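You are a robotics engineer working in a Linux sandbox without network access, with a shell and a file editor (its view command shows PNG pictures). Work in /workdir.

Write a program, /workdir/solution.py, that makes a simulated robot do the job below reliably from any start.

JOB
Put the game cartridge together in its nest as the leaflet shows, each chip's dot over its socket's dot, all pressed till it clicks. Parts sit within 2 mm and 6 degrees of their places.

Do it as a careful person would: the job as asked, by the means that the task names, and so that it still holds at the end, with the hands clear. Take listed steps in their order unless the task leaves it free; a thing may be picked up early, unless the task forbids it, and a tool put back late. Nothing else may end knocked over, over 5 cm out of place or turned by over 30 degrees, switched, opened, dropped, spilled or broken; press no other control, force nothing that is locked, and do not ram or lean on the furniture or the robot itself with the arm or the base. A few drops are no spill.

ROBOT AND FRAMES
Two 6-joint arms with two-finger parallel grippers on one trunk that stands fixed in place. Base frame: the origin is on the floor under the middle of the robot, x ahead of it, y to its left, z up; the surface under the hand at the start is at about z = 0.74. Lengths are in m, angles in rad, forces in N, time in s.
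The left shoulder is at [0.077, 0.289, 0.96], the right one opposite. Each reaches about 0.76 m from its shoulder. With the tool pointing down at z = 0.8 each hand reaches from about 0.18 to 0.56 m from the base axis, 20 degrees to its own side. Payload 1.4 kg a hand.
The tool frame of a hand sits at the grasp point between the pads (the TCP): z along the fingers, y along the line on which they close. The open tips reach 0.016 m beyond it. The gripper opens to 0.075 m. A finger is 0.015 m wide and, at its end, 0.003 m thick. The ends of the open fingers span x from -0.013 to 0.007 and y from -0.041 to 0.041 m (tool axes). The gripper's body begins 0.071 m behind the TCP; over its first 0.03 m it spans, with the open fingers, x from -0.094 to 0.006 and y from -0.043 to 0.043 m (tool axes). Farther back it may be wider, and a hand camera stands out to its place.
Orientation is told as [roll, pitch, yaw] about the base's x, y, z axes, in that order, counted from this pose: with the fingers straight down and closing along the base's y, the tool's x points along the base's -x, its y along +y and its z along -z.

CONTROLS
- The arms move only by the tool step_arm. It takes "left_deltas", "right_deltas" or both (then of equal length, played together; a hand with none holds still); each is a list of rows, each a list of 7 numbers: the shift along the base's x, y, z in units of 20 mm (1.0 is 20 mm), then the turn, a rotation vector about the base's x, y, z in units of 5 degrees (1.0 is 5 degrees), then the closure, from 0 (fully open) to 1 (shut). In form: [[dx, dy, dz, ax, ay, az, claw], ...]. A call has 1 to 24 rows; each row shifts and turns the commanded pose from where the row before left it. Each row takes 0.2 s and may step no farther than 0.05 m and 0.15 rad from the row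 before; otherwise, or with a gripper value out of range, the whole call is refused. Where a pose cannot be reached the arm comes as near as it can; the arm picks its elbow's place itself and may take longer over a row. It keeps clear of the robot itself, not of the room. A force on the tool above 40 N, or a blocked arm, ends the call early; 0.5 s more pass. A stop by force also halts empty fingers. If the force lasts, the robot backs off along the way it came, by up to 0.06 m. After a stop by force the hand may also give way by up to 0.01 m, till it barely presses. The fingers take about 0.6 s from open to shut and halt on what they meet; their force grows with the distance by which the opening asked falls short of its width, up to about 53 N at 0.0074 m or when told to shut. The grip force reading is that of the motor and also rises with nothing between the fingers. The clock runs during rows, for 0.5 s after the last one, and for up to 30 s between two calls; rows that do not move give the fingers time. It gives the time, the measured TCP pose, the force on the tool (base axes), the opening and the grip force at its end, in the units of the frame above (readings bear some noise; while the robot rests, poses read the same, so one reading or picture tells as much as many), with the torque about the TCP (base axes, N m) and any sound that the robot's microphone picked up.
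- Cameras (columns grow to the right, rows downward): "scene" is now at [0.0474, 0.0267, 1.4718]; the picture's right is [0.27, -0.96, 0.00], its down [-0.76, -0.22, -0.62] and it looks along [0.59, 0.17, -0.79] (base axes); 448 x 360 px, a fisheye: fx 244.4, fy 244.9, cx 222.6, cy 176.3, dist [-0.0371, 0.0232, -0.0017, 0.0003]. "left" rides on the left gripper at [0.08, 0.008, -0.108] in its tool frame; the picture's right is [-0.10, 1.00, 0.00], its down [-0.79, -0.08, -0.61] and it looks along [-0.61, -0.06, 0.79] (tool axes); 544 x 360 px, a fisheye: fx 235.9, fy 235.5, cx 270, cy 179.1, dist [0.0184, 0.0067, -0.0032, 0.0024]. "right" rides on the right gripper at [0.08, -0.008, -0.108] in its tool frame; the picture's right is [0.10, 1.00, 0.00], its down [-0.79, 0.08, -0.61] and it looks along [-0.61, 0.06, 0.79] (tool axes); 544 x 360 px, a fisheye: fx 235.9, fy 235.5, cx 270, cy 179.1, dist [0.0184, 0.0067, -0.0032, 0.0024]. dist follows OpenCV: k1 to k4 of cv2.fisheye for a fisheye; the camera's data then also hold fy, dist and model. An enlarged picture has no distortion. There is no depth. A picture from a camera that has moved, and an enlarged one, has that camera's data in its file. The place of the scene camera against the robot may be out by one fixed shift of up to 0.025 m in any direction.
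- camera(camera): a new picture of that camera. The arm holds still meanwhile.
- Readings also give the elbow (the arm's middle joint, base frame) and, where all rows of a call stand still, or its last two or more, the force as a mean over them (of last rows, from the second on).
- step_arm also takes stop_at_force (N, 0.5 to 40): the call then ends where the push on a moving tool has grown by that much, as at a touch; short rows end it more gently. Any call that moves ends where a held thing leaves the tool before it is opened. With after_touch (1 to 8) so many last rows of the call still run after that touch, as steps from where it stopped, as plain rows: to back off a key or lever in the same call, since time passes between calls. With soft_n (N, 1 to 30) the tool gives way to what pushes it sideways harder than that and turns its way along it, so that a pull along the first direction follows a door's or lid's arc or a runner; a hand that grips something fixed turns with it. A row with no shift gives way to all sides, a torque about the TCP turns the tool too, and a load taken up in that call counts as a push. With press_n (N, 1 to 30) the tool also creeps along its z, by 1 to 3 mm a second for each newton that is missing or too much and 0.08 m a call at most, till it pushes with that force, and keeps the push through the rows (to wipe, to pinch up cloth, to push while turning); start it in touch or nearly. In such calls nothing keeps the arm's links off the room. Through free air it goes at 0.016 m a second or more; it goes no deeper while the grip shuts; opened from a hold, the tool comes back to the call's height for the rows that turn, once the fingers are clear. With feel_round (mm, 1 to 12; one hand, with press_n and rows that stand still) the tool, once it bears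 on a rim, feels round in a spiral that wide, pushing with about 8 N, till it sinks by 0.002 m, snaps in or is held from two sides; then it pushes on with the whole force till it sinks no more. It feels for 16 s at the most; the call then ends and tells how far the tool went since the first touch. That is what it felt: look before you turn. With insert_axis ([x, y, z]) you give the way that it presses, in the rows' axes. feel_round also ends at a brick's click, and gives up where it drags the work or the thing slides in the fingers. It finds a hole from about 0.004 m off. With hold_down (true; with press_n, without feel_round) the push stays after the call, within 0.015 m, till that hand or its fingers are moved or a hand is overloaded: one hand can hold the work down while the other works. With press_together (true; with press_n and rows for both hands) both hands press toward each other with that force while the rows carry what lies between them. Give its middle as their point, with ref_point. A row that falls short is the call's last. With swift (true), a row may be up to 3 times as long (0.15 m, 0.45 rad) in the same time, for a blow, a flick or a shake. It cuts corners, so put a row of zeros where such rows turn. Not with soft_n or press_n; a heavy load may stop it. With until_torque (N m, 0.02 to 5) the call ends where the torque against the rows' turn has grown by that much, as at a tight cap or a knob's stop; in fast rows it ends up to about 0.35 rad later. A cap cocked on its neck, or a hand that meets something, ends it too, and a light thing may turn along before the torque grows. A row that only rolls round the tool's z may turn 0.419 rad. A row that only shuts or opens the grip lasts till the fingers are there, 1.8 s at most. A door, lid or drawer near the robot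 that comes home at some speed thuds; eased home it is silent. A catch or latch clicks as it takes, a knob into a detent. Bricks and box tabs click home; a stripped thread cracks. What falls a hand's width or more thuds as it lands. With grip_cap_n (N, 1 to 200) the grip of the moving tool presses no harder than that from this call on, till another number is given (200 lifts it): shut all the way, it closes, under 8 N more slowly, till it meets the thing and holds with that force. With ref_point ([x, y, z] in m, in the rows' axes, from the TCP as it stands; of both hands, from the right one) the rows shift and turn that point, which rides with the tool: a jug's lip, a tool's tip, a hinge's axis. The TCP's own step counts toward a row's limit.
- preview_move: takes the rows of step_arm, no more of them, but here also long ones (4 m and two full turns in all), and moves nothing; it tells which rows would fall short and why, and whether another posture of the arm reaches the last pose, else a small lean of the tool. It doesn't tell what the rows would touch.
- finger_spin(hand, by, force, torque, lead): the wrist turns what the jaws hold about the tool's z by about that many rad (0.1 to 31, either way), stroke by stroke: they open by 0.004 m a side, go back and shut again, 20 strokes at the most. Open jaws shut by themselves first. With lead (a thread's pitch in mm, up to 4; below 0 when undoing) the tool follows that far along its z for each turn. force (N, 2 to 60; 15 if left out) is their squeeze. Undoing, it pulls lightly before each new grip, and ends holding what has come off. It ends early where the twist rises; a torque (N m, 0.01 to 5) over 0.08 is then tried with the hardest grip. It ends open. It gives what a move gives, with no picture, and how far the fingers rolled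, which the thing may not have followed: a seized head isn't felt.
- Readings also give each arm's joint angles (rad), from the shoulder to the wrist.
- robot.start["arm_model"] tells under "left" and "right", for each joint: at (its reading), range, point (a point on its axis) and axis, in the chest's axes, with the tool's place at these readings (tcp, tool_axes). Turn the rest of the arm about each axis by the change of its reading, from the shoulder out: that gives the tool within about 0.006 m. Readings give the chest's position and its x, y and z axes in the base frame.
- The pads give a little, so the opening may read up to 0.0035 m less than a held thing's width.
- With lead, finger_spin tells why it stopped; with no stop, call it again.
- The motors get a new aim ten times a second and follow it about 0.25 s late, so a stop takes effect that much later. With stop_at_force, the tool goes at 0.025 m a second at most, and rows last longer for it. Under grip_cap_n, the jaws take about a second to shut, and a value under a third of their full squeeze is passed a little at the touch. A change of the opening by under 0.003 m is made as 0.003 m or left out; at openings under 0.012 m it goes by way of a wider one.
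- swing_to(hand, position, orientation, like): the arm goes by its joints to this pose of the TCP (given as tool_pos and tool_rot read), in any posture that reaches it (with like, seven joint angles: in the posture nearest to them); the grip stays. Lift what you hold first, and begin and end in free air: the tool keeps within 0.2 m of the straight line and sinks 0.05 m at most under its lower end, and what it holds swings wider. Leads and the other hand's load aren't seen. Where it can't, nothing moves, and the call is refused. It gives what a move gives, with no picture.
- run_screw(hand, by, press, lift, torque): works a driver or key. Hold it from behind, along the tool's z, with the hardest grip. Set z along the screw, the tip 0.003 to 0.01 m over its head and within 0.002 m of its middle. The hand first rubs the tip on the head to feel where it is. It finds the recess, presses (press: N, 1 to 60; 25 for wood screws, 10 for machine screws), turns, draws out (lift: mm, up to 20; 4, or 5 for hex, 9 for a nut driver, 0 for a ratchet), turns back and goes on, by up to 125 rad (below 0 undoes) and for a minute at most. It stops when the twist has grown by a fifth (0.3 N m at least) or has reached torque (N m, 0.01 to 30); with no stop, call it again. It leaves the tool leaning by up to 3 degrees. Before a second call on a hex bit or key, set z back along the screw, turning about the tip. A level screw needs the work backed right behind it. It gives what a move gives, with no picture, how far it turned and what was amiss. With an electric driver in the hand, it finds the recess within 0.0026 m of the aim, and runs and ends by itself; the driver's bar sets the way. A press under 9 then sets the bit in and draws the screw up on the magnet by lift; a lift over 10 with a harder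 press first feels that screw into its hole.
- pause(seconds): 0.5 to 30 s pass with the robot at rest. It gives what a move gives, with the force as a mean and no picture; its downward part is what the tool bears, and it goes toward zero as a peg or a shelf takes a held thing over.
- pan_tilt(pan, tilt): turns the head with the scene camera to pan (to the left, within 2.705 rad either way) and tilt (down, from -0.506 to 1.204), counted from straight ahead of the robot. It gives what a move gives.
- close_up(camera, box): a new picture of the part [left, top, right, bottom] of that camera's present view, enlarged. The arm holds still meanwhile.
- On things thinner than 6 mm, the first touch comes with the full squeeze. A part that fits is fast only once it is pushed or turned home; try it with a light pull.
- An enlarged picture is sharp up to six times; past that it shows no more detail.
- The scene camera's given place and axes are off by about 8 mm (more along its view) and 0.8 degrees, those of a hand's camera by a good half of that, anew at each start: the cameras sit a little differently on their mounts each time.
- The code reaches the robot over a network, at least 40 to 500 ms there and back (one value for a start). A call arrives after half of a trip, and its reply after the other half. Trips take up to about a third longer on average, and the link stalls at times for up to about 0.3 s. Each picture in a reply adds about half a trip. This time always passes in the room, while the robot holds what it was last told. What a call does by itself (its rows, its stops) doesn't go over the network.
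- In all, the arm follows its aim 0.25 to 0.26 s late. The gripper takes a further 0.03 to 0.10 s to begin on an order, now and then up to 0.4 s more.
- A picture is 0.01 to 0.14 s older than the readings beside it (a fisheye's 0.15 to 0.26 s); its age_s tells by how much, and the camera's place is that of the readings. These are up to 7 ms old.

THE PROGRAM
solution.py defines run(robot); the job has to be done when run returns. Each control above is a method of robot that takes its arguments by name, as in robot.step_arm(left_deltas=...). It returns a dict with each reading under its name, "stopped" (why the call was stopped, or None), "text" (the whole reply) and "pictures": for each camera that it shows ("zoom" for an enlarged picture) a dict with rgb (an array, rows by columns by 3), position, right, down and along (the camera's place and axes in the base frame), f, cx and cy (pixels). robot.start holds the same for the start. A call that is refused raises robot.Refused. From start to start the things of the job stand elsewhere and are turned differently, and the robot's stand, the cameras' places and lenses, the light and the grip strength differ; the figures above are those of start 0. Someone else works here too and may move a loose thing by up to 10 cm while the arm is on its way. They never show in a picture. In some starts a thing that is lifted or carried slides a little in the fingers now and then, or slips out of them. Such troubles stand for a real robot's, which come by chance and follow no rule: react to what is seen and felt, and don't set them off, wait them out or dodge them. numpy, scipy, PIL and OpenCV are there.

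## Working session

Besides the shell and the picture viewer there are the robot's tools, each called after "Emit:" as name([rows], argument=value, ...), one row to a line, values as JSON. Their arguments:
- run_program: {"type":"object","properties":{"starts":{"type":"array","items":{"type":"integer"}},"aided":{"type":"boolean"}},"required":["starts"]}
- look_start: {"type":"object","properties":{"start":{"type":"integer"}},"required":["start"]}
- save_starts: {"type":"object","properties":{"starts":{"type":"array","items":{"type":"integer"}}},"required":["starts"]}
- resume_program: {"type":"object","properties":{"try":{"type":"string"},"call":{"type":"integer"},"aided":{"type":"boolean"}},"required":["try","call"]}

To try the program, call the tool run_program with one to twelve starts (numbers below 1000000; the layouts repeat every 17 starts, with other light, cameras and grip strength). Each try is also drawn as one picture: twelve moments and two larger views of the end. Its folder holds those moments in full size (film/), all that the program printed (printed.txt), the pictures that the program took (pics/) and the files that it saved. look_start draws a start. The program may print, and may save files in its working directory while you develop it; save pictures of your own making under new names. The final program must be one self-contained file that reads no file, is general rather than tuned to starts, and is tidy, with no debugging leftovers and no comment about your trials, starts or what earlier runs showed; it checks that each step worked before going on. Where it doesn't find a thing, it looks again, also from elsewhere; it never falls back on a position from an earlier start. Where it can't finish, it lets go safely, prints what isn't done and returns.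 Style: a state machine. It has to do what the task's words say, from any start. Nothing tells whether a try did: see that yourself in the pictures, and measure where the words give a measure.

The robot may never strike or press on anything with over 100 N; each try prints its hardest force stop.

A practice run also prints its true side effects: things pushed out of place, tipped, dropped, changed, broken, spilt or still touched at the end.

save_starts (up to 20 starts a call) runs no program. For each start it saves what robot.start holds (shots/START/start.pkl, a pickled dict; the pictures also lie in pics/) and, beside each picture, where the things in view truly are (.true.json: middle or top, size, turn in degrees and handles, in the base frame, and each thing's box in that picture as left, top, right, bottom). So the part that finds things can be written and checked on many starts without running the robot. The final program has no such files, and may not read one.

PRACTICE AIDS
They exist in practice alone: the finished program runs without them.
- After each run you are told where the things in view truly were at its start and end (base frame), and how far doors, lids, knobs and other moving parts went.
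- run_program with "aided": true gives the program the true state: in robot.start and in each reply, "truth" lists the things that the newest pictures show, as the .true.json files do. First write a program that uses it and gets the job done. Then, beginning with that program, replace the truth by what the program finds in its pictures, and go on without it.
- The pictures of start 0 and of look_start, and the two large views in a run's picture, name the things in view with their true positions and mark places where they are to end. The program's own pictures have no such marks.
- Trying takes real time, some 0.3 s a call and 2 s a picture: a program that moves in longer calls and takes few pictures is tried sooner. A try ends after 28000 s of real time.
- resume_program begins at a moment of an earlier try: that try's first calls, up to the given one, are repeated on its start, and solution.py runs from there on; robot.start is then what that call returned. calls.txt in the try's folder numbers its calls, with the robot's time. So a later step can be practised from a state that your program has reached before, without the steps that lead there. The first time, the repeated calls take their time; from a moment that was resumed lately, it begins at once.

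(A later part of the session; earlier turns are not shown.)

```bash
cd /workdir && cat src/f_plan.py src/d_arm.py
```

```text
# ---------------------------------------------------------------- choosing grips and ways

PITCHES = range(-20, 46, 5)
TRAVEL_HEIGHT = 42.0
RELAY_COST = 3.0


def tips_on(point, yaw_deg, pitch_deg, depth, most_ahead=np.inf):
    """The hand that reaches the depth below a point, with the dipped part of its pads round it.

    Leaning pads dip with one corner; that lies at most so far ahead of the point.
    """
    x, height = np.mgrid[-16:PAD_HALF_WIDTH:0.2, -PAD_REACH:12:0.2].reshape(2, -1)
    outline = x > np.minimum(-PAD_HALF_WIDTH, finger_section(0)[0] - 0.842 * height)
    pad = carry(hand_pose((0, 0, 0), 0, pitch_deg), np.c_[x, 0 * x, -height][outline])
    corner = pad[pad[:, 2].argmin()]
    middle = pad[pad[:, 2] < corner[2] + depth, 0].mean()
    if abs(pitch_deg) > 7:
        middle = np.clip(middle, corner[0] - most_ahead, corner[0] + most_ahead)
    return level(*point, yaw_deg) @ hand_pose((-middle, 0, -corner[2] - depth), 0, pitch_deg)


def hand_points(opening):
    """Points on the fingers, the gripper's body, the wrist and the camera."""
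    points = []
    for side, height in itertools.product((-1, 1), (-PAD_REACH, 0, 2, 4, 7, 11, 18, 27, 50)):
        back, inner, outer = finger_section(max(height, 0))
        for x in np.linspace(back, FINGER_FRONT, 7 if height < 12 else 3):
            points += [(x, side * (opening / 2 + y), -height) for y in (inner, outer)]
    points += itertools.product((-94, -44, 6), (-55, 0, 55), (-87, -130))
    points += itertools.product((-85, -5), (-35, 35), (-190, -260))
    points += itertools.product((65, 105), (-30, 30), (-100, -135))
    return np.array(points)


class Grip:
    """A way for one arm to hold a part: the fingertips' pose in the part's frame."""

    def __init__(self, arm, tips, width, cost=0.0):
        self.arm, self.tips, self.width, self.cost = arm, tips, width, cost


def grip_on(part):
    """The grip that the part is held with, if it is."""
    return part.hand and Grip(part.hand, inverse(part.in_hand), part.hand.opening)


class Planner:
    def __init__(self, bench):
        self.bench = bench
        self.failed_poses = []

    def grips(self, part):
        """Leaning pads reach deeper, where there is room, since they hold with a corner."""
        grips = []
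        for yaw, pitch, offset in itertools.product((0, 90, 180, 270), PITCHES, part.grip_offsets):
            width = part.size[1 - yaw // 90 % 2]
            if width > FULL_OPENING - 12:
                continue
            middle = carry(level(0, 0, part.size[2], yaw), (offset, 0, 0))
            full = part.grip_depth + min(abs(pitch) / 20, 1.4 if part.is_round else 0.8)
            cost = (pitch / 25) ** 2 + abs(offset) / 15 + (width < 12) + 0.6 * (part.is_round and abs(pitch) > 7)
            for depth in {full, min(part.grip_depth, 5.0)}:
                tips = tips_on(middle, yaw, pitch, depth, 3 if part.is_round else np.inf)
                grips += [Grip(arm, tips, width, cost + 1.5 * (depth < full)) for arm in self.bench.arms]
        return grips

    def blocked(self, frames, opening, part=None, margin=0.3):
        """Whether the hand, at each of these poses, would meet something other than the part."""
        points = hand_points(opening) @ np.swapaxes(frames[:, :3, :3], 1, 2) + frames[:, None, :3, 3]
        x, y, z = np.moveaxis(points, 2, 0)
        over_mat = ((points[..., :2] > MAT_LOW) & (points[..., :2] < MAT_HIGH)).all(2)
        hit = z < np.where(over_mat, 0, TABLE) - 1.8
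        hit |= (x > LEAFLET_FOOT + LEAFLET_LEAN * z - 6 - 3 * margin) & (np.abs(y) < 220) & (z < 270)
        for shape, place in self.bench.solids(without=part):
            local = carry(inverse(place), points)
            for low, high in shape.boxes:
                hit |= ((local > low - margin) & (local < high + (margin, margin, -0.3))).all(2)
        return hit.any(1)

    def crowding(self, frames, opening, part):
        """What it costs to work close to other things; infinite where the hand does not fit."""
        return np.where(self.blocked(frames, opening, part), np.inf, self.blocked(frames, opening, part, 2.2) * 0.7)

    def room(self, tips, width, part, give=0.0):
        """By how much the fingers can open around a part, if the hand may give way aside by this share of it."""
        def fits(room):
            frames = np.array([tips @ pose((0, side * give * room, 0)) for side in (-1, 0, 1)])
            return not self.blocked(frames, width + room, part, 0.5 if give else 1).all()

        return max([3.5] + [room for room in (5, 7, 10) if fits(room)])

    def strain(self, arm, frames):
        """What it costs the arm to work at each of these poses; infinite out of its reach.

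        It moves poorly with a joint near its limit, with its elbow nearly straight, and across the chest.
        """
        cost = np.zeros(len(frames))
        for height in 0, 20:
            angles, reached = arm.solve(raised(frames, height))
            near_limit = np.maximum(0, 1 - np.minimum(angles - arm.chain.low, arm.chain.high - angles) / 0.15)
            stretched = np.maximum(0, 0.85 - angles[:, 2]) / 0.2
            across_chest = np.clip((angles[:, :2] - (0.82, 1.04)) / 0.1, 0, 1).prod(1)
            cost += np.where(reached, 1.2 * (near_limit ** 2).sum(1) + stretched ** 2 + 2 * across_chest, np.inf)
        for failed in (frame for other, frame in self.failed_poses if other is arm):
            near = np.linalg.norm(frames[:, :2, 3] - failed[:2, 3], axis=1) < 25
            cost += near * ((frames[:, :3, :3] * failed[:3, :3]).sum((1, 2)) > 1 + 2 * np.cos(12 * DEG))
        return cost

    def costs(self, part, grips, places):
        """For each grip and each place of the part: the cost, and which of its like turns is meant."""
        turned = np.array([[place @ level(0, 0, 0, 360 * k / part.turns) for k in range(part.turns)] for place in places])
        costs = np.zeros((len(grips), len(places), part.turns))
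        for arm, width in {(grip.arm, grip.width) for grip in grips}:
            chosen = [k for k, grip in enumerate(grips) if (grip.arm, grip.width) == (arm, width)]
            frames = np.array([turned @ grips[k].tips for k in chosen]).reshape(-1, 4, 4)
            cost = self.strain(arm, frames)
            open_to = np.flatnonzero(np.isfinite(cost))
            cost[open_to] += self.crowding(frames[open_to], width + 3.5, part)
            costs[chosen] = cost.reshape(len(chosen), len(places), part.turns)
        costs += np.array([grip.cost for grip in grips])[:, None, None] / 2
        return costs.min(2), turned[np.arange(len(places)), costs.argmin(2)]

    def relay_places(self, part):
        """Level places, turned every way, where the part may be put down to be taken anew."""
        others = [carry(place, box) for shape, place in self.bench.solids(without=part)
                  for low, high in shape.boxes for box in [list(itertools.product(*zip(low, high)))]]
        low, high = np.min(others, 1)[:, :2], np.max(others, 1)[:, :2]
        room = part.radius + 6
        spots = [(x, y, 0) for x, y in itertools.product((-135, -105, -75), range(-175, 176, 35))
                 if np.linalg.norm(np.maximum(0, np.maximum(low - (x, y), (x, y) - high)), axis=1).min() > max(room, 28)]
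        spots = sorted(spots, key=lambda spot: np.linalg.norm(spot))[:6]
        if part.size[2] == CHIP_HEIGHT:
            taken = [other.likely_at if other.pose is None else other.pose[:3, 3]
                     for other in self.bench.parts if other is not part]
            spots += [pad for pad in PADS if all(
                point is None or np.linalg.norm(np.subtract(point, pad)[:2]) > 45 for point in taken)]
        places = [level(*spot, yaw) for spot in spots for yaw in range(0, 360 // part.turns, 30)]
        return places + ([part.taken_from] if part.hand else [])

    def resting_place(self, part, held):
        """A free place that the hand can bring the part to."""
        costs, poses = self.costs(part, [held], self.relay_places(part))
        if not np.isfinite(costs.min()):
            raise Trouble("there is no free place in reach")
        return poses[0, costs.argmin()]

    def route(self, part, seat, held=None):
        """The first leg of the best way to the seat: a grip, the part's pose in it, and where it goes."""
        grips = self.grips(part) + ([held] if held else [])
        places = [part.pose, seat]
        for widen in False, True:
            if widen:
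                places += self.relay_places(part)
            costs, poses = self.costs(part, grips, places)
            if held:
                costs[:, 0] = np.inf
                costs[-1, 0] = 0
            legs = (costs[:, :, None] + costs[:, None]).min(0)
            detour = np.array([np.linalg.norm(place[:3, 3] - part.pose[:3, 3]) / 400 for place in places])
            rest = np.full(len(places), np.inf)
            for _ in range(3):
                rest[1] = 0
                rest = RELAY_COST + detour + (legs + rest).min(1)
            rest[:2] = np.inf, 0
            totals = costs[:, :1] + costs + rest
            if totals.min() < RELAY_COST + 1:
                break
        if not np.isfinite(totals.min()):
            raise Trouble("no arm can bring it to its seat")
        grip, place = np.unravel_index(totals.argmin(), totals.shape)
        chosen = grips[grip]
        if chosen is not held and part.pose[2, 3] < 1:
            # On the bare mat the pads reach no deeper than the part's foot.
            chosen.tips = raised(chosen.tips, max(0, -0.2 - carry(chosen.tips, hand_points(0))[:, 2].min()))
        return chosen, poses[grip, 0], poses[grip, place], place == 1

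    def viewpoint(self, point, height, arms, avoid_yaws=()):
        """One of the arms (the first by choice) and a pose from which its camera sees the point."""
        choices = list(itertools.product(range(-120, 121, 30), range(-15, 46, 10)))
        frames = np.array([hand_pose(np.add(point, (0, 0, height)), *choice) @ pose((-0.25 * height, 0, 0))
                           for choice in choices])
        barred = self.blocked(frames, FULL_OPENING)
        costs = np.array([self.strain(arm, frames) + np.where(barred, np.inf, rank) + [
            (pitch / 20) ** 2 + abs(yaw - yaw_of(arm.tips)) / 200 + 3 * any(abs(yaw - other) < 50 for other in avoid_yaws)
            for yaw, pitch in choices] for rank, arm in enumerate(arms)])
        if not np.isfinite(costs.min()):
            raise Trouble("no hand gets there to look")
        arm, choice = np.unravel_index(costs.argmin(), costs.shape)
        return arms[arm], frames[choice]

    def pressing_pose(self, part, seat, arms):
        """One of the arms (the first by choice) and a pose with its shut fingers on the seated part."""
        choices = list(itertools.product(range(-180, 180, 15), PITCHES))
        frames = np.array([tips_on(carry(seat, (0, 0, part.size[2])), *choice, 0.3) for choice in choices])
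        crowding = self.crowding(frames, 0, part)
        costs = np.array([self.strain(arm, frames) + crowding + 3 * rank + [
            (pitch / 20) ** 2 + abs(yaw - yaw_of(arm.tips)) / 200 for yaw, pitch in choices]
            for rank, arm in enumerate(arms)])
        if not np.isfinite(costs.min()):
            raise Trouble("no hand gets there to press")
        arm, choice = np.unravel_index(costs.argmin(), costs.shape)
        return arms[arm], frames[choice]


# ---------------------------------------------------------------- the arms

JOINTS = [0, 1, 3, 4, 5, 6]
WRIST = np.arange(6) >= 3
TCP_TO_TIPS = pose((0, 0, 16))
FULL_OPENING = 75.0
ROW_SHIFT, ROW_TURN, ROWS_PER_CALL = 45.0, 0.14, 24


class Chain:
    """An arm's kinematics in the robot's base frame, for many postures at once."""

    def __init__(self, start, side):
        model, chest = start["arm_model"][side], np.array(start["chest position"])
        self.zero = np.array(model["at"])[JOINTS]
        self.pivots = 1000 * (np.array(model["point"])[JOINTS] + chest)
        axes = np.array(model["axis"])[JOINTS]
        self.axes = axes / np.linalg.norm(axes, axis=1)[:, None]
        left, _, right = np.linalg.svd(np.array(model["tool_axes"]).T)
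        self.tips = pose(1000 * (np.array(model["tcp"]) + chest), left @ right) @ TCP_TO_TIPS
        self.low, self.high = np.array(model["range"])[JOINTS].T + [[0.03], [-0.03]]
        self.low[2] = 0.36  # keeps the elbow bent
        self.high[0] = 1.12  # keeps the elbow off the trunk

    def forward(self, angles):
        """The fingertips' poses and their Jacobians."""
        angles = np.asarray(angles)
        frame = np.broadcast_to(np.eye(4), angles.shape[:-1] + (4, 4))
        axes, pivots = [], []
        for k, (axis, pivot) in enumerate(zip(self.axes, self.pivots)):
            axes.append(frame[..., :3, :3] @ axis)
            pivots.append(frame[..., :3, :3] @ pivot + frame[..., :3, 3])
            spin = np.zeros((4, 4))
            spin[:3, :3], spin[:3, 3] = np.cross(np.eye(3), axis), np.cross(pivot, axis)
            angle = (angles[..., k] - self.zero[k])[..., None, None]
            frame = frame @ (np.eye(4) + np.sin(angle) * spin + (1 - np.cos(angle)) * spin @ spin)
        frame = frame @ self.tips
        axes, pivots = np.stack(axes, -2), np.stack(pivots, -2)
        columns = np.concatenate([np.cross(axes, frame[..., None, :3, 3] - pivots), axes], -1)
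        return frame, np.swapaxes(columns, -1, -2)

    def first_guess(self, goals):
        def bearing(vectors):
            return np.arctan2(vectors[..., 1], vectors[..., 0])

        def wrapped(angle):
            return (angle + np.pi) % (2 * np.pi) - np.pi

        upright = np.array([0, 0.7, 1.4, 0.9, np.pi / 2, 0])
        frame, jacobian = self.forward(upright)
        swing = wrapped(bearing(goals[:, :3, 3] - self.pivots[0]) - bearing(frame[:3, 3] - self.pivots[0]))
        roll = wrapped(bearing(goals[:, :3, 1]) - bearing(frame[:3, 1]) - swing)
        angles = np.tile(upright, (len(goals), 1))
        angles[:, 0], angles[:, 5] = swing * jacobian[5, 0], roll * jacobian[5, 5]
        return angles

    def solve(self, goals, offsets, angles=None):
        """Joint readings for the goals, given the joints' offsets, and whether each is reached."""
        angles = self.first_guess(goals) if angles is None else angles
        scale = np.array([1, 1, 1, 200, 200, 200])
        for _ in range(25):
            frames, jacobians = self.forward(angles + offsets)
            turn = np.cross(frames[:, :3, :3], goals[:, :3, :3], axis=1).sum(2) / 2
            errors = np.c_[goals[:, :3, 3] - frames[:, :3, 3], turn] * scale
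            if np.abs(errors).max() < 0.01:
                break
            transposed = np.swapaxes(jacobians, 1, 2) * scale
            normal = transposed @ np.swapaxes(transposed, 1, 2) + 20 * np.eye(6)
            steps = np.linalg.solve(normal, transposed @ errors[..., None])[..., 0]
            steps /= np.maximum(1, np.abs(steps).max(1, keepdims=True) / 0.4)
            angles = np.clip(angles + steps, self.low, self.high)
        return angles, np.abs(errors).max(1) < 0.5


def by_sense(table, way):
    return np.where(way > 0, table[1], table[0])


class Arm:
    """One arm: where its fingertips truly are, and how to move its soft, sticky joints.

    A Kalman filter holds the errors of the six joint readings and of the base's place
    on the tray (x, y, z, yaw); every picture of known things corrects them.
    """

    # Per joint; where there are two rows, the first is for turning backward.
    USUAL_LAG = np.array([[-7, -26, -11, -14, -11, -11], [7, 17, 9, 7, 11, 10]]) / 1000
    BREAKAWAY = np.array([[0, -15, 0, 0, 0, 0], [0, 5, 0, 0, 0, 0]]) / 1000
    LEAST_STEP = np.array([[4, 25, 7, 7, 4.5, 6], [4, 13, 7, 7, 4.5, 6]]) / 1000
    STEP_SCATTER = np.array([[1.5, 7, 3.5, 3, 2, 2], [1.5, 3.5, 3.5, 3, 2, 2]]) / 1000
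    LAG_SCATTER = np.array([3, 6, 6, 5, 3, 3]) / 1000
    STIFFNESS = np.array([80, 80, 80, 40, 10, 10]) * 1000

    def __init__(self, robot, side):
        self.robot, self.side, self.chain = robot, side, Chain(robot.start, side)
        self.read(robot.start)
        self.aim, self.aim_doubt = self.angles, spread(3, 0.7)
        self.closure = 0.0
        self.lag = self.USUAL_LAG.copy()
        self.base = pose((0, 0, -MAT_HEIGHT))
        self.errors = np.zeros(10)
        self.doubt = np.diag(np.r_[0.015, 0.02, 0.02, 0.04, 0.04, 0.04, 20, 20, 8, 0.02] ** 2)
        self.seen_at = self.angles
        self.camera = None
        self.emptied = False
        self.snaps = self.pops = 0

    def read(self, reading):
        """The tool's pose is read more finely than the joints, so it refines their angles."""
        roll, pitch, yaw = np.diag(reading[self.side + "_tool_rot"])
        tool = pose(1000 * np.array(reading[self.side + "_tool_pos"]),
                    rotation(yaw) @ rotation(pitch) @ rotation(roll) @ DOWN)
        coarse = np.array(reading[self.side + "_joint angles"])[JOINTS]
        frame, jacobian = self.chain.forward(coarse)
        self.reading = reading
        self.angles = coarse + np.linalg.lstsq(jacobian, gap(tool @ TCP_TO_TIPS, frame), rcond=1e-4)[0]

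    @property
    def opening(self):
        return 1000 * self.reading[self.side + "_gripper_width"]

    def footing(self):
        return pose(self.errors[6:9], rotation((0, 0, self.errors[9]))) @ self.base

    def tips_and_jacobian(self):
        frame, jacobian = self.chain.forward(self.angles + self.errors[:6])
        footing = self.footing()
        return footing @ frame, np.kron(np.eye(2), footing[:3, :3]) @ jacobian

    @property
    def tips(self):
        return self.tips_and_jacobian()[0]

    def solve(self, goals, angles=None):
        return self.chain.solve(inverse(self.footing()) @ np.array(goals), self.errors[:6], angles)

    # The filter

    def sensitivity(self):
        tips, jacobian = self.tips_and_jacobian()
        swing = np.r_[np.cross((0, 0, 1), tips[:3, 3] - self.errors[6:9]), 0, 0, 1]
        return np.c_[jacobian, np.eye(6)[:, :3], swing]

    def expect(self):
        """The covariance of the fingertips' pose, grown by the way since the last picture."""
        way = np.abs(self.angles - self.seen_at)
        self.seen_at = self.angles
        self.doubt[:6, :6] += np.diag(0.0017 ** 2 + (0.008 * way) ** 2 + (0.005 * np.linalg.norm(way)) ** 2)
        sensitivity = self.sensitivity()
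        return sensitivity @ self.doubt @ sensitivity.T

    def correct(self, tips, information):
        sensitivity = self.sensitivity()
        shared = self.doubt @ sensitivity.T
        expected = sensitivity @ shared
        for _ in range(3):
            self.errors += shared @ np.linalg.solve(expected, gap(tips, self.tips))
        self.doubt -= shared @ np.linalg.solve(np.eye(6) + information @ expected, information) @ shared.T
        self.doubt = (self.doubt + self.doubt.T) / 2

    # Motion

    def send(self, rows, **options):
        self.read(self.robot.step_arm(**{self.side + "_deltas": np.array(rows).tolist()}, **options))
        heard = " ".join(line for line in self.reading["text"].splitlines() if line.startswith("heard"))
        self.snaps += heard.count("snap") + heard.count("click")
        self.pops += heard.count("pop")
        self.emptied |= "left the tool" in (self.reading["stopped"] or "")

    def play(self, aims, rest=1, **options):
        """Leads the joints' aims through the given postures, a row or more for each."""
        rows = []
        for aim in list(aims) + [aims[-1]] * rest:
            for count in itertools.count(1):
                frames = self.chain.forward(np.linspace(self.aim, aim, count + 1))[0] @ inverse(TCP_TO_TIPS)
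                steps = np.array([gap(after, before) for before, after in zip(frames, frames[1:])])
                if (np.linalg.norm(steps.reshape(-1, 2, 3), axis=2) < (ROW_SHIFT, ROW_TURN)).all():
                    break
            rows += [np.r_[step[:3] / 20, step[3:] / (5 * DEG), self.closure] for step in steps]
            self.aim = aim
        for first in range(0, len(rows), ROWS_PER_CALL):
            self.send(rows[first:first + ROWS_PER_CALL], **options)
            if self.reading["stopped"] or "out of reach" in self.reading["text"]:
                self.aim, self.aim_doubt, self.lag = self.angles, spread(8, 1.5), self.USUAL_LAG.copy()
                return False
        return True

    def follow(self, postures, free=True):
        """Takes the joints through the postures, leading each by what friction holds it back.

        A longer way begins with a row that only takes up this slack, so that all joints start together.
        """
        origin = self.angles
        way = np.diff(np.vstack([origin, postures]), axis=0)
        turning = np.abs(way) > 1e-4
        aims = postures + np.where(turning, by_sense(self.lag, way), self.lag.mean(0))
        if len(aims) > 1:
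            aims[0] += by_sense(self.BREAKAWAY, way[0]) * (way.sum(0) * np.sign(way[0]) > 0.012)
            aims = np.vstack([aims[0] - way[0], aims])
        done = self.play(aims)
        if done and free:
            self.learn_lag(self.angles - origin, way[-1] * turning[-1], way.sum(0))
        return done

    def learn_aim(self, turned, last_way):
        """The motors' true aim is not told. The joints that turned show it by how far they trail."""
        frame, jacobian = self.chain.forward(self.angles)
        effect = np.linalg.pinv(jacobian)
        effect[:, 3:] = effect[:, 3:] @ frame[:3, :3]
        shared = self.aim_doubt @ effect[turned].T
        gain = shared @ np.linalg.inv(effect[turned] @ shared + np.diag(self.LAG_SCATTER[turned] ** 2))
        surprise = self.aim - self.angles - by_sense(self.lag, last_way)
        self.aim = self.aim - effect @ gain @ surprise[turned]
        self.aim_doubt += spread(0.05, 0.01) - gain @ shared.T

    def learn_lag(self, moved, last_way, whole_way):
        self.learn_aim((np.abs(moved) > 0.006) & (moved * last_way > 0), last_way)
        for joint in np.flatnonzero(last_way):
            sense = int(last_way[joint] > 0)
            if abs(moved[joint]) > 0.003:
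                surprise = np.clip((self.aim - self.angles)[joint] - self.lag[sense, joint], -0.015, 0.015)
                self.lag[:, joint] += 0.1 * surprise
                self.lag[sense, joint] += 0.2 * surprise
            elif abs(whole_way[joint]) > 0.99 * self.LEAST_STEP[sense, joint]:
                self.lag[:, joint] += 0.1 * self.USUAL_LAG[sense, joint]
                self.lag[sense, joint] += 0.2 * self.USUAL_LAG[sense, joint]
        self.lag = np.clip(self.lag, self.USUAL_LAG - 0.018, self.USUAL_LAG + 0.018)

    def way_to(self, goal, end, speed):
        """Postures up to the end: along a straight line, or, for a swing, at its height."""
        start, origin = self.angles, self.tips
        way = gap(goal, origin)
        count = int(np.ceil(max(1, np.linalg.norm(way[:3]) / (0.2 * speed), 1.25 * np.abs(end - start).max() / ROW_TURN)))
        shares = np.r_[np.arange(1, count), count - 0.25, count][:, None] / count
        postures, line = start + shares * (end - start), origin[:3, 3] + shares * way[:3]
        frames = self.footing() @ self.chain.forward(postures + self.errors[:6])[0]
        frames[:, :3, 3] = line
        straight, reached = self.solve(frames, postures)
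        if reached.all() and np.linalg.norm(way[3:]) < 0.3:
            return straight
        lifting = np.array([0, 1, 0, -1, 0, 0])
        for _ in range(3):
            frames, jacobians = self.chain.forward(postures + self.errors[:6])
            short = line[:, 2] - (self.footing() @ frames)[:, 2, 3]
            postures = postures + np.outer(short / (jacobians[:, 2] @ lifting), lifting)
        return np.clip(postures, self.chain.low, self.chain.high)

    def move(self, goal, speed=150, free=True):
        """Tells whether the hand got to the goal. If it is stopped, it goes back the way it came."""
        (end,), (reached,) = self.solve([goal])
        if not reached:
            return False
        postures = np.vstack([self.angles, self.way_to(goal, end, speed)])
        if self.follow(postures[1:], free):
            return True
        if not self.emptied:
            self.follow(postures[np.abs(postures - self.angles).sum(1).argmin()::-1])
        return False

    def best_step(self, wanted, tolerance):
        """The joints' step that best makes a small shift and turn, and the scaled error that it leaves.

        A sticky joint makes no step below its least one, but for the wrist's, which overshoot and come back.
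        """
        weighted, target = tolerance @ self.tips_and_jacobian()[1], tolerance @ wanted
        best_cost, best = np.inf, None
        for chosen in list(itertools.product((False, True), repeat=6))[1:]:
            moving, step = np.array(chosen), np.zeros(6)
            step[moving] = np.linalg.lstsq(weighted[:, moving], target, rcond=None)[0]
            step = np.sign(step) * np.maximum(np.abs(step), by_sense(self.LEAST_STEP, step)) * ~WRIST
            step[moving & WRIST] = np.linalg.lstsq(weighted[:, moving & WRIST], target - weighted @ step, rcond=None)[0]
            scatter = weighted * by_sense(self.STEP_SCATTER, step) * moving
            cost = ((weighted @ step - target) ** 2).sum() + (scatter ** 2).sum()
            if cost < best_cost:
                best_cost, best = cost, step
        return best, np.linalg.norm(weighted @ best - target)

    def nudge(self, step):
        goal = np.clip(self.angles + step, self.chain.low, self.chain.high)
        least = by_sense(self.LEAST_STEP, step)
        overshoot = (step + 1.5 * np.sign(step) * least) * (np.abs(step) < least)
        if overshoot.any() and not self.follow((self.angles + overshoot)[None]):
            return False
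        return self.follow(np.where(step, goal, self.angles)[None])

    def slant(self):
        """How the fingertips shift and turn for each mm that the shoulder alone lifts them."""
        column = self.tips_and_jacobian()[1][:, 1]
        return column / column[2]

    def sink(self, depth):
        """Down by the shoulder alone, which lets no other joint's friction spoil the way."""
        step = np.eye(6)[1] * -depth / self.tips_and_jacobian()[1][2, 1]
        first = self.angles + np.where(step > 0, self.lag[1], self.lag.mean(0))
        return self.play([first + share * step for share in (0.4, 0.6, 0.8, 1)])

    def push(self, force):
        """Bears straight down, by the joints' stiffness, with about this force (N)."""
        jacobian = self.tips_and_jacobian()[1]
        self.doubt[:6, :6] += np.eye(6) * (0.0001 * force) ** 2
        return self.play([self.angles + self.lag.mean(0) - force * jacobian[2] / self.STIFFNESS], 2)

    def set_opening(self, opening, **options):
        self.closure = float(np.clip(1 - opening / FULL_OPENING, 0, 1))
        self.play([self.aim], **options)
```

```bash
cd /workdir && cat src/a_geometry.py src/b_shapes.py src/c_vision.py
```

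```text
"""Puts the game cartridge together in its nest.

Lengths are in mm and angles in rad unless a name says otherwise. Poses are 4 x 4
matrices in the tray's frame: its origin is on the mat under the middle of the nest,
x points to the leaflet and z up. A hand's pose is that of the middle of its fingertips.
"""
import itertools

import cv2
import numpy as np

# ---------------------------------------------------------------- rigid geometry

DEG = np.pi / 180
DOWN = np.diag([-1.0, 1.0, -1.0])


def rotation(vector):
    return cv2.Rodrigues(np.array(vector, float))[0]


def rotation_vector(matrix):
    axis = np.array([matrix[2, 1] - matrix[1, 2], matrix[0, 2] - matrix[2, 0],
                     matrix[1, 0] - matrix[0, 1]]) / 2
    sine, cosine = np.linalg.norm(axis), (np.trace(matrix) - 1) / 2
    if cosine < -0.99:
        return cv2.Rodrigues(np.ascontiguousarray(matrix))[0].ravel()
    return axis if sine < 1e-9 else axis * np.arctan2(sine, cosine) / sine


def pose(point=(0, 0, 0), axes=np.eye(3)):
    result = np.eye(4)
    result[:3, :3], result[:3, 3] = axes, point
    return result


def level(x, y, z, yaw_deg=0.0):
    return pose((x, y, z), rotation((0, 0, yaw_deg * DEG)))


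def hand_pose(point, yaw_deg, pitch_deg):
    """Fingers down; a positive pitch leans their tips away from the hand's camera."""
    return level(*point, yaw_deg) @ pose(axes=rotation((0, -pitch_deg * DEG, 0)) @ DOWN)


def inverse(frame):
    return pose(-frame[:3, :3].T @ frame[:3, 3], frame[:3, :3].T)


def carry(frame, points):
    return np.asarray(points) @ frame[:3, :3].T + frame[:3, 3]


def raised(frame, height):
    return pose((0, 0, height)) @ frame


def twist(step, centre):
    """The motion that shifts by step[:3] and turns by step[3:] about the centre."""
    axes = rotation(step[3:])
    return pose(centre - axes @ centre + step[:3], axes)


def gap(goal, frame):
    """The shift and turn that take a frame to its goal."""
    return np.r_[goal[:3, 3] - frame[:3, 3], rotation_vector(goal[:3, :3] @ frame[:3, :3].T)]


def yaw_of(frame):
    return np.arctan2(-frame[0, 1], frame[1, 1]) / DEG


def tilt_of(frame):
    return np.arccos(np.clip(frame[2, 2], -1, 1)) / DEG


def spread(shift, turn_deg, axes=np.eye(3)):
    """The covariance of a pose, from its standard deviations along the given axes."""
    both = np.kron(np.eye(2), axes)
    deviations = np.r_[np.ones(3) * shift, np.ones(3) * turn_deg * DEG]
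    return both @ np.diag(deviations ** 2) @ both.T


# ---------------------------------------------------------------- what the things look like

class Shape:
    """Points on a thing's visible edges, and boxes that fill its body.

    An edge's shade is 1 where its left side (the inside of an outline) is the brighter
    one, -1 where it is the darker one and 0 where the light decides.
    """

    def __init__(self, spacing=1.5):
        self.spacing = spacing
        self.points, self.tangents = np.zeros((0, 3)), np.zeros((0, 3))
        self.shades, self.boxes = np.zeros(0), np.zeros((0, 2, 3))

    def add(self, points, tangents, shade):
        self.points = np.vstack([self.points, points])
        self.tangents = np.vstack([self.tangents, np.broadcast_to(tangents, points.shape)])
        self.shades = np.r_[self.shades, np.broadcast_to(shade, len(points))]

    def line(self, start, end, shade=0, margin=0.7):
        span = np.subtract(end, start, dtype=float)
        length = np.linalg.norm(span)
        count = max(1, round((length - 2 * margin) / self.spacing))
        along = margin + (length - 2 * margin) * (np.arange(count) + 0.5) / count
        self.add(start + np.outer(along, span / length), span / length, shade)

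    def path(self, corners, z, shade=0, margin=0.7):
        for start, end in zip(corners, corners[1:]):
            self.line((*start, z), (*end, z), shade, margin)

    def rectangle(self, x, y, width, length, z, shade=0, margin=0.7):
        signs = (1, -1), (1, 1), (-1, 1), (-1, -1), (1, -1)
        self.path([(x + a * width / 2, y + b * length / 2) for a, b in signs], z, shade, margin)

    def circle(self, x, y, radius, z, shade=0, least=14):
        count = max(least, round(2 * np.pi * radius / self.spacing))
        angle = np.arange(count) * 2 * np.pi / count
        cos, sin, zero = np.cos(angle), np.sin(angle), np.zeros(count)
        self.add(np.c_[x + radius * cos, y + radius * sin, z + zero], np.c_[-sin, cos, zero], shade)

    def box(self, x, y, width, length, bottom, top):
        corners = [(x - width / 2, y - length / 2, bottom), (x + width / 2, y + length / 2, top)]
        self.boxes = np.concatenate([self.boxes, [corners]])

    def include(self, other, frame=np.eye(4), chosen=slice(None)):
        self.add(carry(frame, other.points[chosen]), other.tangents[chosen] @ frame[:3, :3].T,
                 other.shades[chosen])
        return self


PEGS = (18, 34), (0, -40)


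def back_shape():
    shape = Shape(2.0)
    shape.path([(-29, 50), (-29, -50), (29, -50), (29, 50)], 13.8)
    shape.path([(-26.5, 50), (-26.5, -47.5), (26.5, -47.5), (26.5, 50)], 13.8, -1)
    shape.line((26, 50, 8.1), (-26, 50, 8.1), -1)
    shape.box(0, -48.75, 58, 2.5, 5.75, 13.8)
    for side in -1, 1:
        shape.box(side * 27.75, 0, 2.5, 100, 5.75, 13.8)
    for y, left, right in (34, -26, 13), (-3, -26, 26), (-40, -26, -5), (-40, 5, 26):
        shape.line((left, y - 1.57, 11.5), (right, y - 1.57, 11.5), 1)
        shape.line((right, y + 1.57, 11.5), (left, y + 1.57, 11.5), 1)
    for x, y in PEGS:
        shape.circle(x, y, 4.56, 11.5, 1)
        shape.box(x, y, 3.5, 3.5, 11.5, 16.5)
    return shape


def nest_shape():
    shape = Shape(2.0)
    shape.rectangle(0, 0, 85.7, 127.65, 5.75, 1, 5)
    shape.box(0, 0, 85, 127, 0, 5.75)
    top = [(31.5, 52.5), (31.5, 37.9), (36.07, 37.9), (36.07, 57.1), (16.9, 57.1), (16.9, 52.5), (31.5, 52.5)]
    for a, b in itertools.product((-1, 1), repeat=2):
        shape.path([(a * x, b * y) for x, y in top], 18.05, margin=0.5)
        shape.path([(a * 29.06, b * 37.9), (a * 29.06, b * 50.2), (a * 16.9, b * 50.2)], 15.8)
        shape.box(a * 33.78, b * 47.5, 4.57, 19.2, 5.75, 18.05)
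        shape.box(a * 26.48, b * 54.8, 19.17, 4.6, 5.75, 18.05)
    return shape


PADS = (50, -125, 10.2), (-20, -125, 10.2), (-90, -125, 10.2)
BOARD_FOAM, CELL_POST, SHIELD_BLOCK = (35, 140, 12), (15, -190, 9), (-55, -190, 8)
MAT_HEIGHT, TABLE = 748.0, -8.0
MAT_LOW, MAT_HIGH = np.array([-185, -240]), np.array([115, 240])
LEAFLET_FOOT, LEAFLET_LEAN = 120, 0.5


def tray_shape():
    """All that is fixed on the tray: the nest, the parts' holders and the job ticket."""
    shape = nest_shape()
    for x, y, top in PADS:
        shape.rectangle(x, y, 29.86, 51.93, 10, 0, 2)
        shape.rectangle(x, y, 29.86, 51.93, 0.2, -1, 2)
        shape.box(x, y, 29.7, 51.8, 0, top)
    for (x, y, top), size in (BOARD_FOAM, (30, 70)), (CELL_POST, (9, 9)), (SHIELD_BLOCK, (12, 26)):
        shape.box(x, y, *size, 0, top)
    shape.box(110, 190, 12, 80, 0, 46)
    return shape


def mat_shape(eye):
    """The mat's free edges. From outside, the tray's dark side shows beyond them."""
    shape = Shape(4.0)
    (near, right), (far, left) = MAT_LOW + 0.8, MAT_HIGH - 0.8
    for start, end, outside in (((far, left), (near, left), eye[1] > left), ((near, left), (near, right), eye[0] < near),
                                ((near, right), (far, right), eye[1] < right)):
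        shape.path([start, end], 0, int(outside), 10)
    return shape


def board_shape():
    shape = Shape(2.0)
    shape.rectangle(0, 0, 50.6, 89.7, 1.6, 0, 2.5)
    shape.box(0, 0, 50.6, 89.7, 0, 1.6)
    shape.line((-23.5, 38.57, 1.6), (23.5, 38.57, 1.6), 1)
    for x, y in PEGS:
        shape.circle(x, y, 3.81, 1.6)
        shape.circle(x, y, 2.76, 1.6, -1)
    for x, y, width, length in (13.5, 8, 20.09, 42.68), (-13.5, 13, 20.09, 32.54), (-13, -11.5, 22.36, 12.45):
        shape.rectangle(x, y, width, length, 6.07, 0, 2)
        shape.box(x, y, width, length, 1.6, 6.07)
    for side in -1, 1:
        shape.rectangle(13.5 + side * 7.62, 8, 1.64, 39.78, 6.07, -1, 0.6)
        shape.rectangle(-13.5 + side * 7.62, 13, 1.64, 29.6, 6.07, -1, 0.6)
        shape.rectangle(-13, -11.5 + side * 3.81, 19.46, 1.64, 6.07, -1, 0.6)
    for x, y in (13.5, 26.73), (-13.5, 26.65), (-21.56, -11.5):
        shape.circle(x, y, 1.88, 6.14, 1)
    shape.circle(13, -28, 11.62, 2.77)
    shape.rectangle(13, -28, 3.19, 12.18, 2.82, 1, 0.5)
    for a, b in itertools.product((-1, 1), repeat=2):
        shape.box(13 + a * 9, -28 + b * 9, 3.6, 3.6, 1.6, 6.1)
    shape.rectangle(-14, -30.5, 15.08, 17.07, 3.76, 0, 1.2)
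    shape.box(-14, -30.5, 15.08, 17.07, 1.6, 3.76)
    shape.rectangle(-14, -30.5, 9.09, 9.09, 5.05, -1)
    shape.box(-14, -30.5, 9.09, 9.09, 1.6, 5.05)
    return shape


CHIP_HEIGHT = 7.3


def chip_shape(width, length, pins, pin_reach, dot, label_length=None):
    """A chip standing on its pins, with its dot toward +y."""
    shape = Shape(1.2)
    shape.rectangle(0, 0, width, length, CHIP_HEIGHT)
    shape.box(0, 0, width, length, 3.5, CHIP_HEIGHT)
    shape.circle(0, dot, 1.88, CHIP_HEIGHT, 1, least=48)
    if label_length:
        shape.rectangle(0, -2.5, 11.13, label_length, CHIP_HEIGHT, 1)
    shoulder = CHIP_HEIGHT - 1.8
    for side, y in itertools.product((-1, 1), (np.arange(pins) - (pins - 1) / 2) * 2.54):
        shape.add(np.array([[side * pin_reach, y, shoulder]]), (0, side, 0), 1)
        for end in -1, 1:
            shape.add(np.array([[side * (pin_reach - 0.4), y + end * 0.775, shoulder]]), (-end, 0, 0), 1)
    return shape


def cell_shape():
    shape = Shape(0.8)
    shape.circle(0, 0, 9.7, 3.1)
    shape.box(0, 0, 18, 8, 0, 3.1)
    shape.box(0, 0, 8, 18, 0, 3.1)
    shape.box(0, 0, 13.6, 13.6, 0, 3.1)
    return shape


def shield_shape():
    shape = Shape(0.8)
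    shape.rectangle(0, 0, 18.1, 20.05, 5.1, 0, 1.2)
    shape.box(0, 0, 18.1, 20.05, 0, 5.1)
    return shape


def front_shape():
    shape = Shape(2.0)
    shape.rectangle(0, 0, 58, 100, 12, 0, 2)
    shape.box(0, 0, 58, 100, 0, 12)
    shape.rectangle(0, 7.9, 46.08, 66.2, 12)
    shape.circle(14.55, -13.35, 4.05, 12, 1)
    shape.path([(0, -25.2), (-5.5, -13.3), (9.3, 1.25), (-7.3, 17.2), (3.8, 27.8), (-9.1, 41)], 12, 1)
    return shape


FINGER_FRONT = 6.4
PAD_HALF_WIDTH, PAD_REACH = 7.2, 2.0


def finger_section(height):
    """A finger's back edge, inner face and outer face at this height above its tip."""
    return -6.44 - 0.842 * height, 0.03 * height - 0.16, max(2.8 + 0.173 * height, 0.412 * height - 3.62)


def finger_corners(side, opening, heights):
    corners = []
    for height in heights:
        back, inner, outer = finger_section(height)
        corners += [(x, side * (opening / 2 + y), -height)
                    for x, y in ((FINGER_FRONT, inner), (FINGER_FRONT, outer), (back, inner), (back, inner + 2.8))]
    return np.array(corners)


def fingers_shape(opening):
    """The outline of both fingers as their own camera sees it."""
    shape = Shape(0.7)
    for side in -1, 1:
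        for low, high in (2, 26), (31, 50):
            shape.line(*finger_corners(side, opening, (low, high))[[1, 5]], side, 0)
        shape.line(*finger_corners(side, opening, (2, 35))[[2, 6]], -side, 0)
        inner, end = side * (opening / 2 - 0.16), side * (opening / 2 + 1.9)
        shape.line((4.4, inner, -0.1), (-2.1, inner, -0.1), -side, 0)
        shape.add(np.array([(6.2, end + y, -0.1) for y in np.linspace(-0.3, 0.3, 6)]), (0, 1, 0), 1)
    return shape


# ---------------------------------------------------------------- fitting shapes to pictures

def camera_pose(picture):
    left, _, right = np.linalg.svd(np.c_[picture["right"], picture["down"], picture["along"]])
    return pose(1000 * np.array(picture["position"]), left @ right)


def slopes(image, blur):
    smooth = cv2.GaussianBlur(image.astype(np.float32), (0, 0), blur)
    return cv2.Sobel(smooth, -1, 1, 0) / 8, cv2.Sobel(smooth, -1, 0, 1) / 8


def sample(image, pixels, method=cv2.INTER_LINEAR):
    return cv2.remap(image, pixels.astype(np.float32), None, method, borderMode=cv2.BORDER_REPLICATE)


class Fit:
    """The motion that lays a shape on a picture, and how well it then agrees with it."""

    def __init__(self, motion, information=np.zeros((6, 6)), matched=0, seen=0, support=0.0):
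        self.motion, self.information, self.matched, self.seen = motion, information, matched, seen
        self.support = support  # like matched, but a faint edge counts for less
        self.quality = matched / max(seen, 20)


class View:
    """An enlarged picture, with the pose of its camera."""

    DIRECTIONS = 16

    def __init__(self, picture, camera):
        self.rgb, self.camera = picture["rgb"], camera
        self.focal, self.middle = picture["f"], np.array([picture["cx"], picture["cy"]])
        self.registered = False
        self.covered = np.zeros(self.rgb.shape[:2], np.uint8)
        self.slopes = {blur: slopes(self.rgb, blur) for blur in (1.0, 1.6)}

    def project(self, points):
        local = (points - self.camera[:3, 3]) @ self.camera[:3, :3]
        return local[..., :2] / np.maximum(local[..., 2:], 1) * self.focal + self.middle

    def cover(self, corners, margin=3):
        """Leaves out the part of the picture that a convex body hides."""
        hull = cv2.convexHull(np.round(self.project(corners)).astype(np.int32))
        cv2.fillConvexPoly(self.covered, hull, 1)
        cv2.polylines(self.covered, [hull], True, 1, 2 * margin)

    def clear(self, pixels):
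        size = np.array(self.rgb.shape[1::-1])
        held = np.clip(pixels, 0, size - 1).astype(int)
        inside = ((pixels > 4) & (pixels < size - 5)).all(-1)
        return inside & (self.covered[held[..., 1], held[..., 0]] == 0)

    def hidden(self, points, solids, inset=0.1):
        """Which of the points lie behind one of the solids, (shape, pose) pairs, by at least the inset."""
        hidden = np.zeros(len(points), bool)
        for solid, place in solids:
            starts = carry(inverse(place), points)[:, None]
            rays = carry(inverse(place), self.camera[:3, 3]) - starts + 1e-9
            low, high = (solid.boxes[:, 0] + inset - starts) / rays, (solid.boxes[:, 1] - inset - starts) / rays
            enter, leave = np.minimum(low, high).max(2), np.maximum(low, high).min(2)
            hidden |= (leave > np.maximum(enter, 0) + 1e-3).any(1)
        return hidden

    def unhidden(self, shape, frame, solids):
        """The edges of a shape that none of the solids hides."""
        return Shape().include(shape, frame, ~self.hidden(carry(frame, shape.points), solids))

    def find_edges(self, points, tangents, shades, reach):
        """For each point, the picture's edge nearest to it, sought across its direction."""
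        pixels = self.project(points)
        along = self.project(points + 0.1 * tangents) - pixels
        normals = np.c_[along[:, 1], -along[:, 0]] / (np.linalg.norm(along, axis=1)[:, None] + 1e-9)
        offsets = np.arange(-reach - 1, reach + 1.01, 0.5)
        grid = pixels[:, None] + offsets[:, None] * normals[:, None]
        dx, dy = (sample(s, grid, cv2.INTER_CUBIC) for s in self.slopes[1.0 if reach < 6 else 1.6])
        nx, ny = normals[:, None, :1], normals[:, None, 1:]
        across, askew = dx * nx + dy * ny, dx * ny - dy * nx
        strength = np.sqrt((across ** 2).mean(2))
        before, here, after = strength[:, :-2], strength[:, 1:-1], strength[:, 2:]
        fitting = (across.sum(2) * shades[:, None] >= 0) & (strength > 1.5 * np.sqrt((askew ** 2).mean(2)))
        peaks = (here >= before) & (here > after) & (here > 1.2) & fitting[:, 1:-1]
        merit = peaks * np.sqrt(here) * np.exp(-0.5 * (offsets[1:-1] / (0.6 * reach)) ** 2)
        best = np.arange(len(points)), merit.argmax(1)
        bend = before[best] - 2 * here[best] + after[best] - 1e-9
        offset = offsets[1:-1][best[1]] + np.clip(0.25 * (before[best] - after[best]) / bend, -0.5, 0.5)
        found = pixels + offset[:, None] * normals
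        seen = self.clear(pixels)
        weights = here[best] / (here[best] + 4) * (merit[best] > 0) * seen * self.clear(found)
        return found, normals, weights, seen

    def fit(self, edges, centre, doubt, guess=np.eye(4), reaches=(7, 5, 4, 3, 2, 2)):
        """Moves the edges about the centre, within the doubt (a covariance), onto the picture's."""
        if len(edges.points) < 10:
            return Fit(guess)
        prior, motion, axes = np.linalg.inv(doubt), guess, self.camera[:3, :3]
        for reach in reaches:
            found, normals, weights, seen = self.find_edges(
                carry(motion, edges.points), edges.tangents @ motion[:3, :3].T, edges.shades, reach)
            for _ in range(3):
                points, pivot = carry(motion, edges.points), carry(motion, centre)
                local = (points - self.camera[:3, 3]) @ axes
                depth = np.maximum(local[:, 2:], 1)
                errors = ((self.project(points) - found) * normals).sum(1)
                push = np.c_[normals, -(normals * local[:, :2] / depth).sum(1)] * self.focal / depth @ axes.T
                jacobian = np.c_[push, np.cross(points - pivot, push)]
                trust = weights / (1 + (errors / (0.3 * reach)) ** 2)
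                information = jacobian.T @ (jacobian * trust[:, None])
                moved = np.r_[pivot - centre, rotation_vector(motion[:3, :3])]
                step = np.linalg.solve(information + prior, -jacobian.T @ (trust * errors) - prior @ moved)
                motion = twist(step, pivot) @ motion
        return Fit(motion, information, int(((np.abs(errors) < 1) & (weights > 0)).sum()), int(seen.sum()),
                   (weights / (1 + (errors / 2) ** 2)).sum())

    def edge_maps(self, corner, cells, cell):
        """Seen from above on the corner's level: the strength of edges, by direction and shade."""
        rows, columns = np.mgrid[0:cells[0], 0:cells[1]]
        pixels = self.project(corner + cell * np.dstack([rows, columns, 0 * rows]))
        footprint = cell * self.focal / np.linalg.norm(corner - self.camera[:3, 3])
        dy, dx = slopes(sample(cv2.GaussianBlur(self.rgb, (0, 0), 0.35 * footprint), pixels), 0.8)
        total = (dx ** 2 + dy ** 2).mean(2) + 1
        clear, widen, maps = self.clear(pixels), np.ones((3, 3), np.uint8), {}
        half = self.DIRECTIONS // 2
        for k in range(half):
            across = dx * np.float32(np.cos(k * np.pi / half)) + dy * np.float32(np.sin(k * np.pi / half))
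            power = (across ** 2).mean(2)
            strength = np.sqrt(power) / (np.sqrt(power) + 4) * (power / total) ** 3
            rising = across.sum(2) > 0
            for keys, keep in ((((k, 0), (k + half, 0)), 1), (((k, 1), (k + half, -1)), rising),
                               (((k, -1), (k + half, 1)), ~rising)):
                layer = (strength * keep).astype(np.float32)
                layer = 0.5 * (layer + cv2.dilate(layer, widen))
                layer = (layer - 0.7 * cv2.blur(layer, (11, 11))) * clear
                maps.update(dict.fromkeys(keys, layer))
        return maps

    def search(self, edges, guesses, reach, cell, count=3):
        """The best few of the guesses (motions of the edges), each also shifted level by up to reach."""
        if len(edges.points) < 10:
            return []
        chosen = np.linspace(0, len(edges.points) - 1, min(len(edges.points), 160)).astype(int)
        eye, plane = self.camera[:3, 3], np.median(edges.points[:, 2])

        def flatten(points):
            return (eye + (points - eye) * (plane - eye[2]) / (points[..., 2:] - eye[2]))[..., :2]

        points = np.array([carry(guess, edges.points[chosen]) for guess in guesses])
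        tangents = np.array([edges.tangents[chosen] @ guess[:3, :3].T for guess in guesses])
        flat = flatten(points)
        along = flatten(points + 0.1 * tangents) - flat
        bins = np.round(np.arctan2(along[..., 0], -along[..., 1]) * self.DIRECTIONS / (2 * np.pi))
        bins = bins.astype(int) % self.DIRECTIONS
        steps = np.ceil(np.ones(2) * reach / cell).astype(int)
        origin = flat.min((0, 1))
        starts = np.round((flat - origin) / cell).astype(int)
        size = 2 * steps + 1
        maps = self.edge_maps(np.r_[origin - steps * cell, plane], starts.max((0, 1)) + size, cell)
        ranked = []
        for guess, corners, directions, places in zip(guesses, starts, bins, points):
            score = np.zeros(size, np.float32)
            for (i, j), direction, shade in zip(corners, directions, edges.shades[chosen]):
                score += maps[direction, shade][i:i + size[0], j:j + size[1]]
            for _ in range(2):
                peak = np.array(np.unravel_index(score.argmax(), size))
                shift = np.r_[(peak - steps) * cell, 0]
                ranked.append((score.max(), pose(shift) @ guess, places + shift))
                cv2.circle(score, (int(peak[1]), int(peak[0])), 4, -1e3, -1)
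        best = []
        for _, motion, places in sorted(ranked, key=lambda entry: -entry[0]):
            if all(np.linalg.norm(places - other, axis=1).mean() > 3 * cell for _, other in best):
                best.append((motion, places))
                if len(best) == count:
                    break
        return [motion for motion, _ in best]
```

```bash
cd /workdir && ls; ls -d tries/* 2>/dev/null | tail -5; cat lg.py sm.py dev.py build.py
```

```text
al.py
allow.npy
an1.py
an10.py
an11.py
an12.py
an13.py
an14.py
an15.py
an16.py
an2.py
an3.py
an4.py
an5.py
an6.py
an7.py
an8.py
an9.py
ba.py
board.pkl
build.py
cache
ch.py
cl.py
col.py
core.py
crop.py
cum.py
cv.py
dev.py
dump.py
dv.py
e1.py
ed.py
exph.py
fingcam.pkl
fr.py
gr.py
gr2.py
hold.py
hunt.py
kin0.py
lg.py
log.txt
m_board.py
m_fing.py
m_fing2.py
m_fing3.py
m_front.py
m_misc.py
m_nest.py
m_small.py
mat.py
mat2.py
mat3.py
mat4.py
mk.sh
mkcache.py
mkstate.py
mock.py
mont.py
nest.pkl
nud.py
off.py
pics
pl.py
pv.py
rel.py
replay.py
rp.py
rr.py
runs
rz.py
sh.py
shots
sl.py
sm.py
small.pkl
sol012.py
sol013.py
sol019.py
sol022.py
sol024.py
solution.py
src
src013
src019
src024
st.py
start0
t1.py
t2.py
t3.py
t4.py
t5.py
t6.py
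v
x1.py
x2.py
x3.py
import sys,re
run=sys.argv[1];lo,hi=(map(int,sys.argv[2].split(':')) if len(sys.argv)>2 else (0,9999));skip=sys.argv[3] if len(sys.argv)>3 else 'reg q|watch|steer|rel |STATE'
for l in open(f'runs/{run}/log.txt'):
    m=re.match(r'\[(\d+) \d+s\] (.*)',l)
    if m and lo<=int(m[1])<=hi and not re.search(skip+'|stops so far',l):
        t=re.sub(r'-?\d+\.\d*',lambda x:('%.1f'%float(x[0])).replace('-0.0','0').replace('.0','') if abs(float(x[0]))>=1 else ('%.2f'%float(x[0])).replace('0.','.'),m[2])
        print(m[1],re.sub(r'\s+',' ',t).replace('[ ','[').replace(' ]',']')[:150])
import sys,glob,re,pickle,numpy as np
for d in sorted(glob.glob(f'runs/{sys.argv[1]}*'),key=lambda d:(d[:8],int(d.split('start')[1]))):
    L=open(d+'/log.txt').read().splitlines();part='';ev=[];bores=[]
    for l in L:
        m=re.match(r'\[(\d+) \d+s\] (.*)',l)
        if not m: continue
        t=m[2]
        if t.startswith('STATE'): part=' '.join(t.split()[2:3])
        if t.startswith('TROUBLE'): ev.append(f'{m[1]} {part}: {t[8:48]}')
        if t.startswith('STOPPED'): ev.append(f'{m[1]} STOP {t[30:75]}')
        if t.startswith('TEXT') and 'snap' not in t: ev.append(f'{m[1]} {t[5:150]}')
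        if t.startswith('bore'): bores.append(t.split()[1])
    print(d[5:],'snaps',sum(l.count('snap') for l in L if 'heard' in l),'press',','.join(bores),'landings',sum('landed' in l for l in L),'relays',sum('STATE set_down' in l for l in L))
    for e in ev: print('     ',e)
import pickle, time
np.set_printoptions(precision=2,suppress=True,linewidth=220)
VIEWS=[];STATE=dict(n=0,t=0,draw=None)
U=np.array([1,1,1,57.3,57.3,57.3]);LOG=[]
def note(*a):
    LOG.append(' '.join([f"[{STATE['n']} {STATE['t']:.0f}s]"]+[str(round(float(x),2) if isinstance(x,(float,np.floating)) else x) for x in a]))
    if STATE['draw']: print(LOG[-1][:300])
    if not STATE['draw']: open('log.txt','a').write(LOG[-1]+'\n')
class Recorder:
    def __init__(s,robot): s._r=robot;s.start=robot.start;s.Refused=robot.Refused;s.log=[]
    def __getattr__(s,m):
        def call(**k):
            r=getattr(s._r,m)(**k);STATE['n']+=1;STATE['t']=r.get('time_s',STATE['t'])
            s.log.append((m,k,{**r,'pictures':{c:{a:b for a,b in p.items() if a!='rgb'} for c,p in r.get('pictures',{}).items()}}))
            if r.get('stopped'): note('STOPPED',r['stopped'])
            if m=='step_arm':
                for l in r['text'].splitlines():
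                    if 'out of reach' in l or not l.startswith(('stop','time_s','left','right','chest','head ')): note('TEXT',l[:400])
            return r
        return call
    def save(s):
        if not STATE['draw']: pickle.dump(dict(start=s.start,log=s.log),open('rec.pkl','wb'))
_reg=Bench.register
def _register(self,view,centre,doubt):
    c0=view.camera.copy();fit=_reg(self,view,centre,doubt)
    m=np.r_[carry(inverse(fit.motion),centre)-centre,-rotation_vector(fit.motion[:3,:3])/DEG]
    note('  reg q',fit.quality,fit.seen,m,'sd',np.sqrt(np.diag(doubt))[:3].round(1));STATE['view']=view
    if STATE['draw']: STATE['draw'](self,view)
    return fit
Bench.register=_register
_refit=Bench.refit
def _refit2(self,view,*a,**k):
    q=_refit(self,view,*a,**k)
    if STATE['draw']: STATE['draw'](self,view)
    return q
Bench.refit=_refit2
_seat=Bench.lies_in_seat
def _seat2(self,view,*a):
    q=_seat(self,view,*a)
    if STATE['draw']: STATE['draw'](self,view)
    return q
Bench.lies_in_seat=_seat2
_near=Bench.find_near
def _near2(self,view,part,*a):
    f=_near(self,view,part,*a)
    if STATE['draw'] and f[0] is not None:
        o=part.pose;part.pose=f[0];STATE['draw'](self,view);part.pose=o
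    return f
Bench.find_near=_near2
_watch=Hands.watch
def _watch2(self,*a,**k):
    v=_watch(self,*a,**k)
    if STATE['draw']: STATE['draw'](self.bench,v)
    return v
Hands.watch=_watch2
def run(robot):
    rec=Recorder(robot)
    try: Job(rec).run()
    finally: rec.save()
import glob,sys,re
src=''.join(open(f).read() for f in sorted(glob.glob('/workdir/src/[a-y]_*.py')))
open('/workdir/core.py','w').write(src.rstrip()+'\n')
if 'final' in sys.argv: src=re.sub(r'(?m)^ *note\(.*\n','',src)
if len(sys.argv)>1:
    open('/workdir/solution.py','w').write(src.rstrip()+'\n'+''.join('\n\n'+open(f).read() for f in sys.argv[1:] if f!='final'))
```

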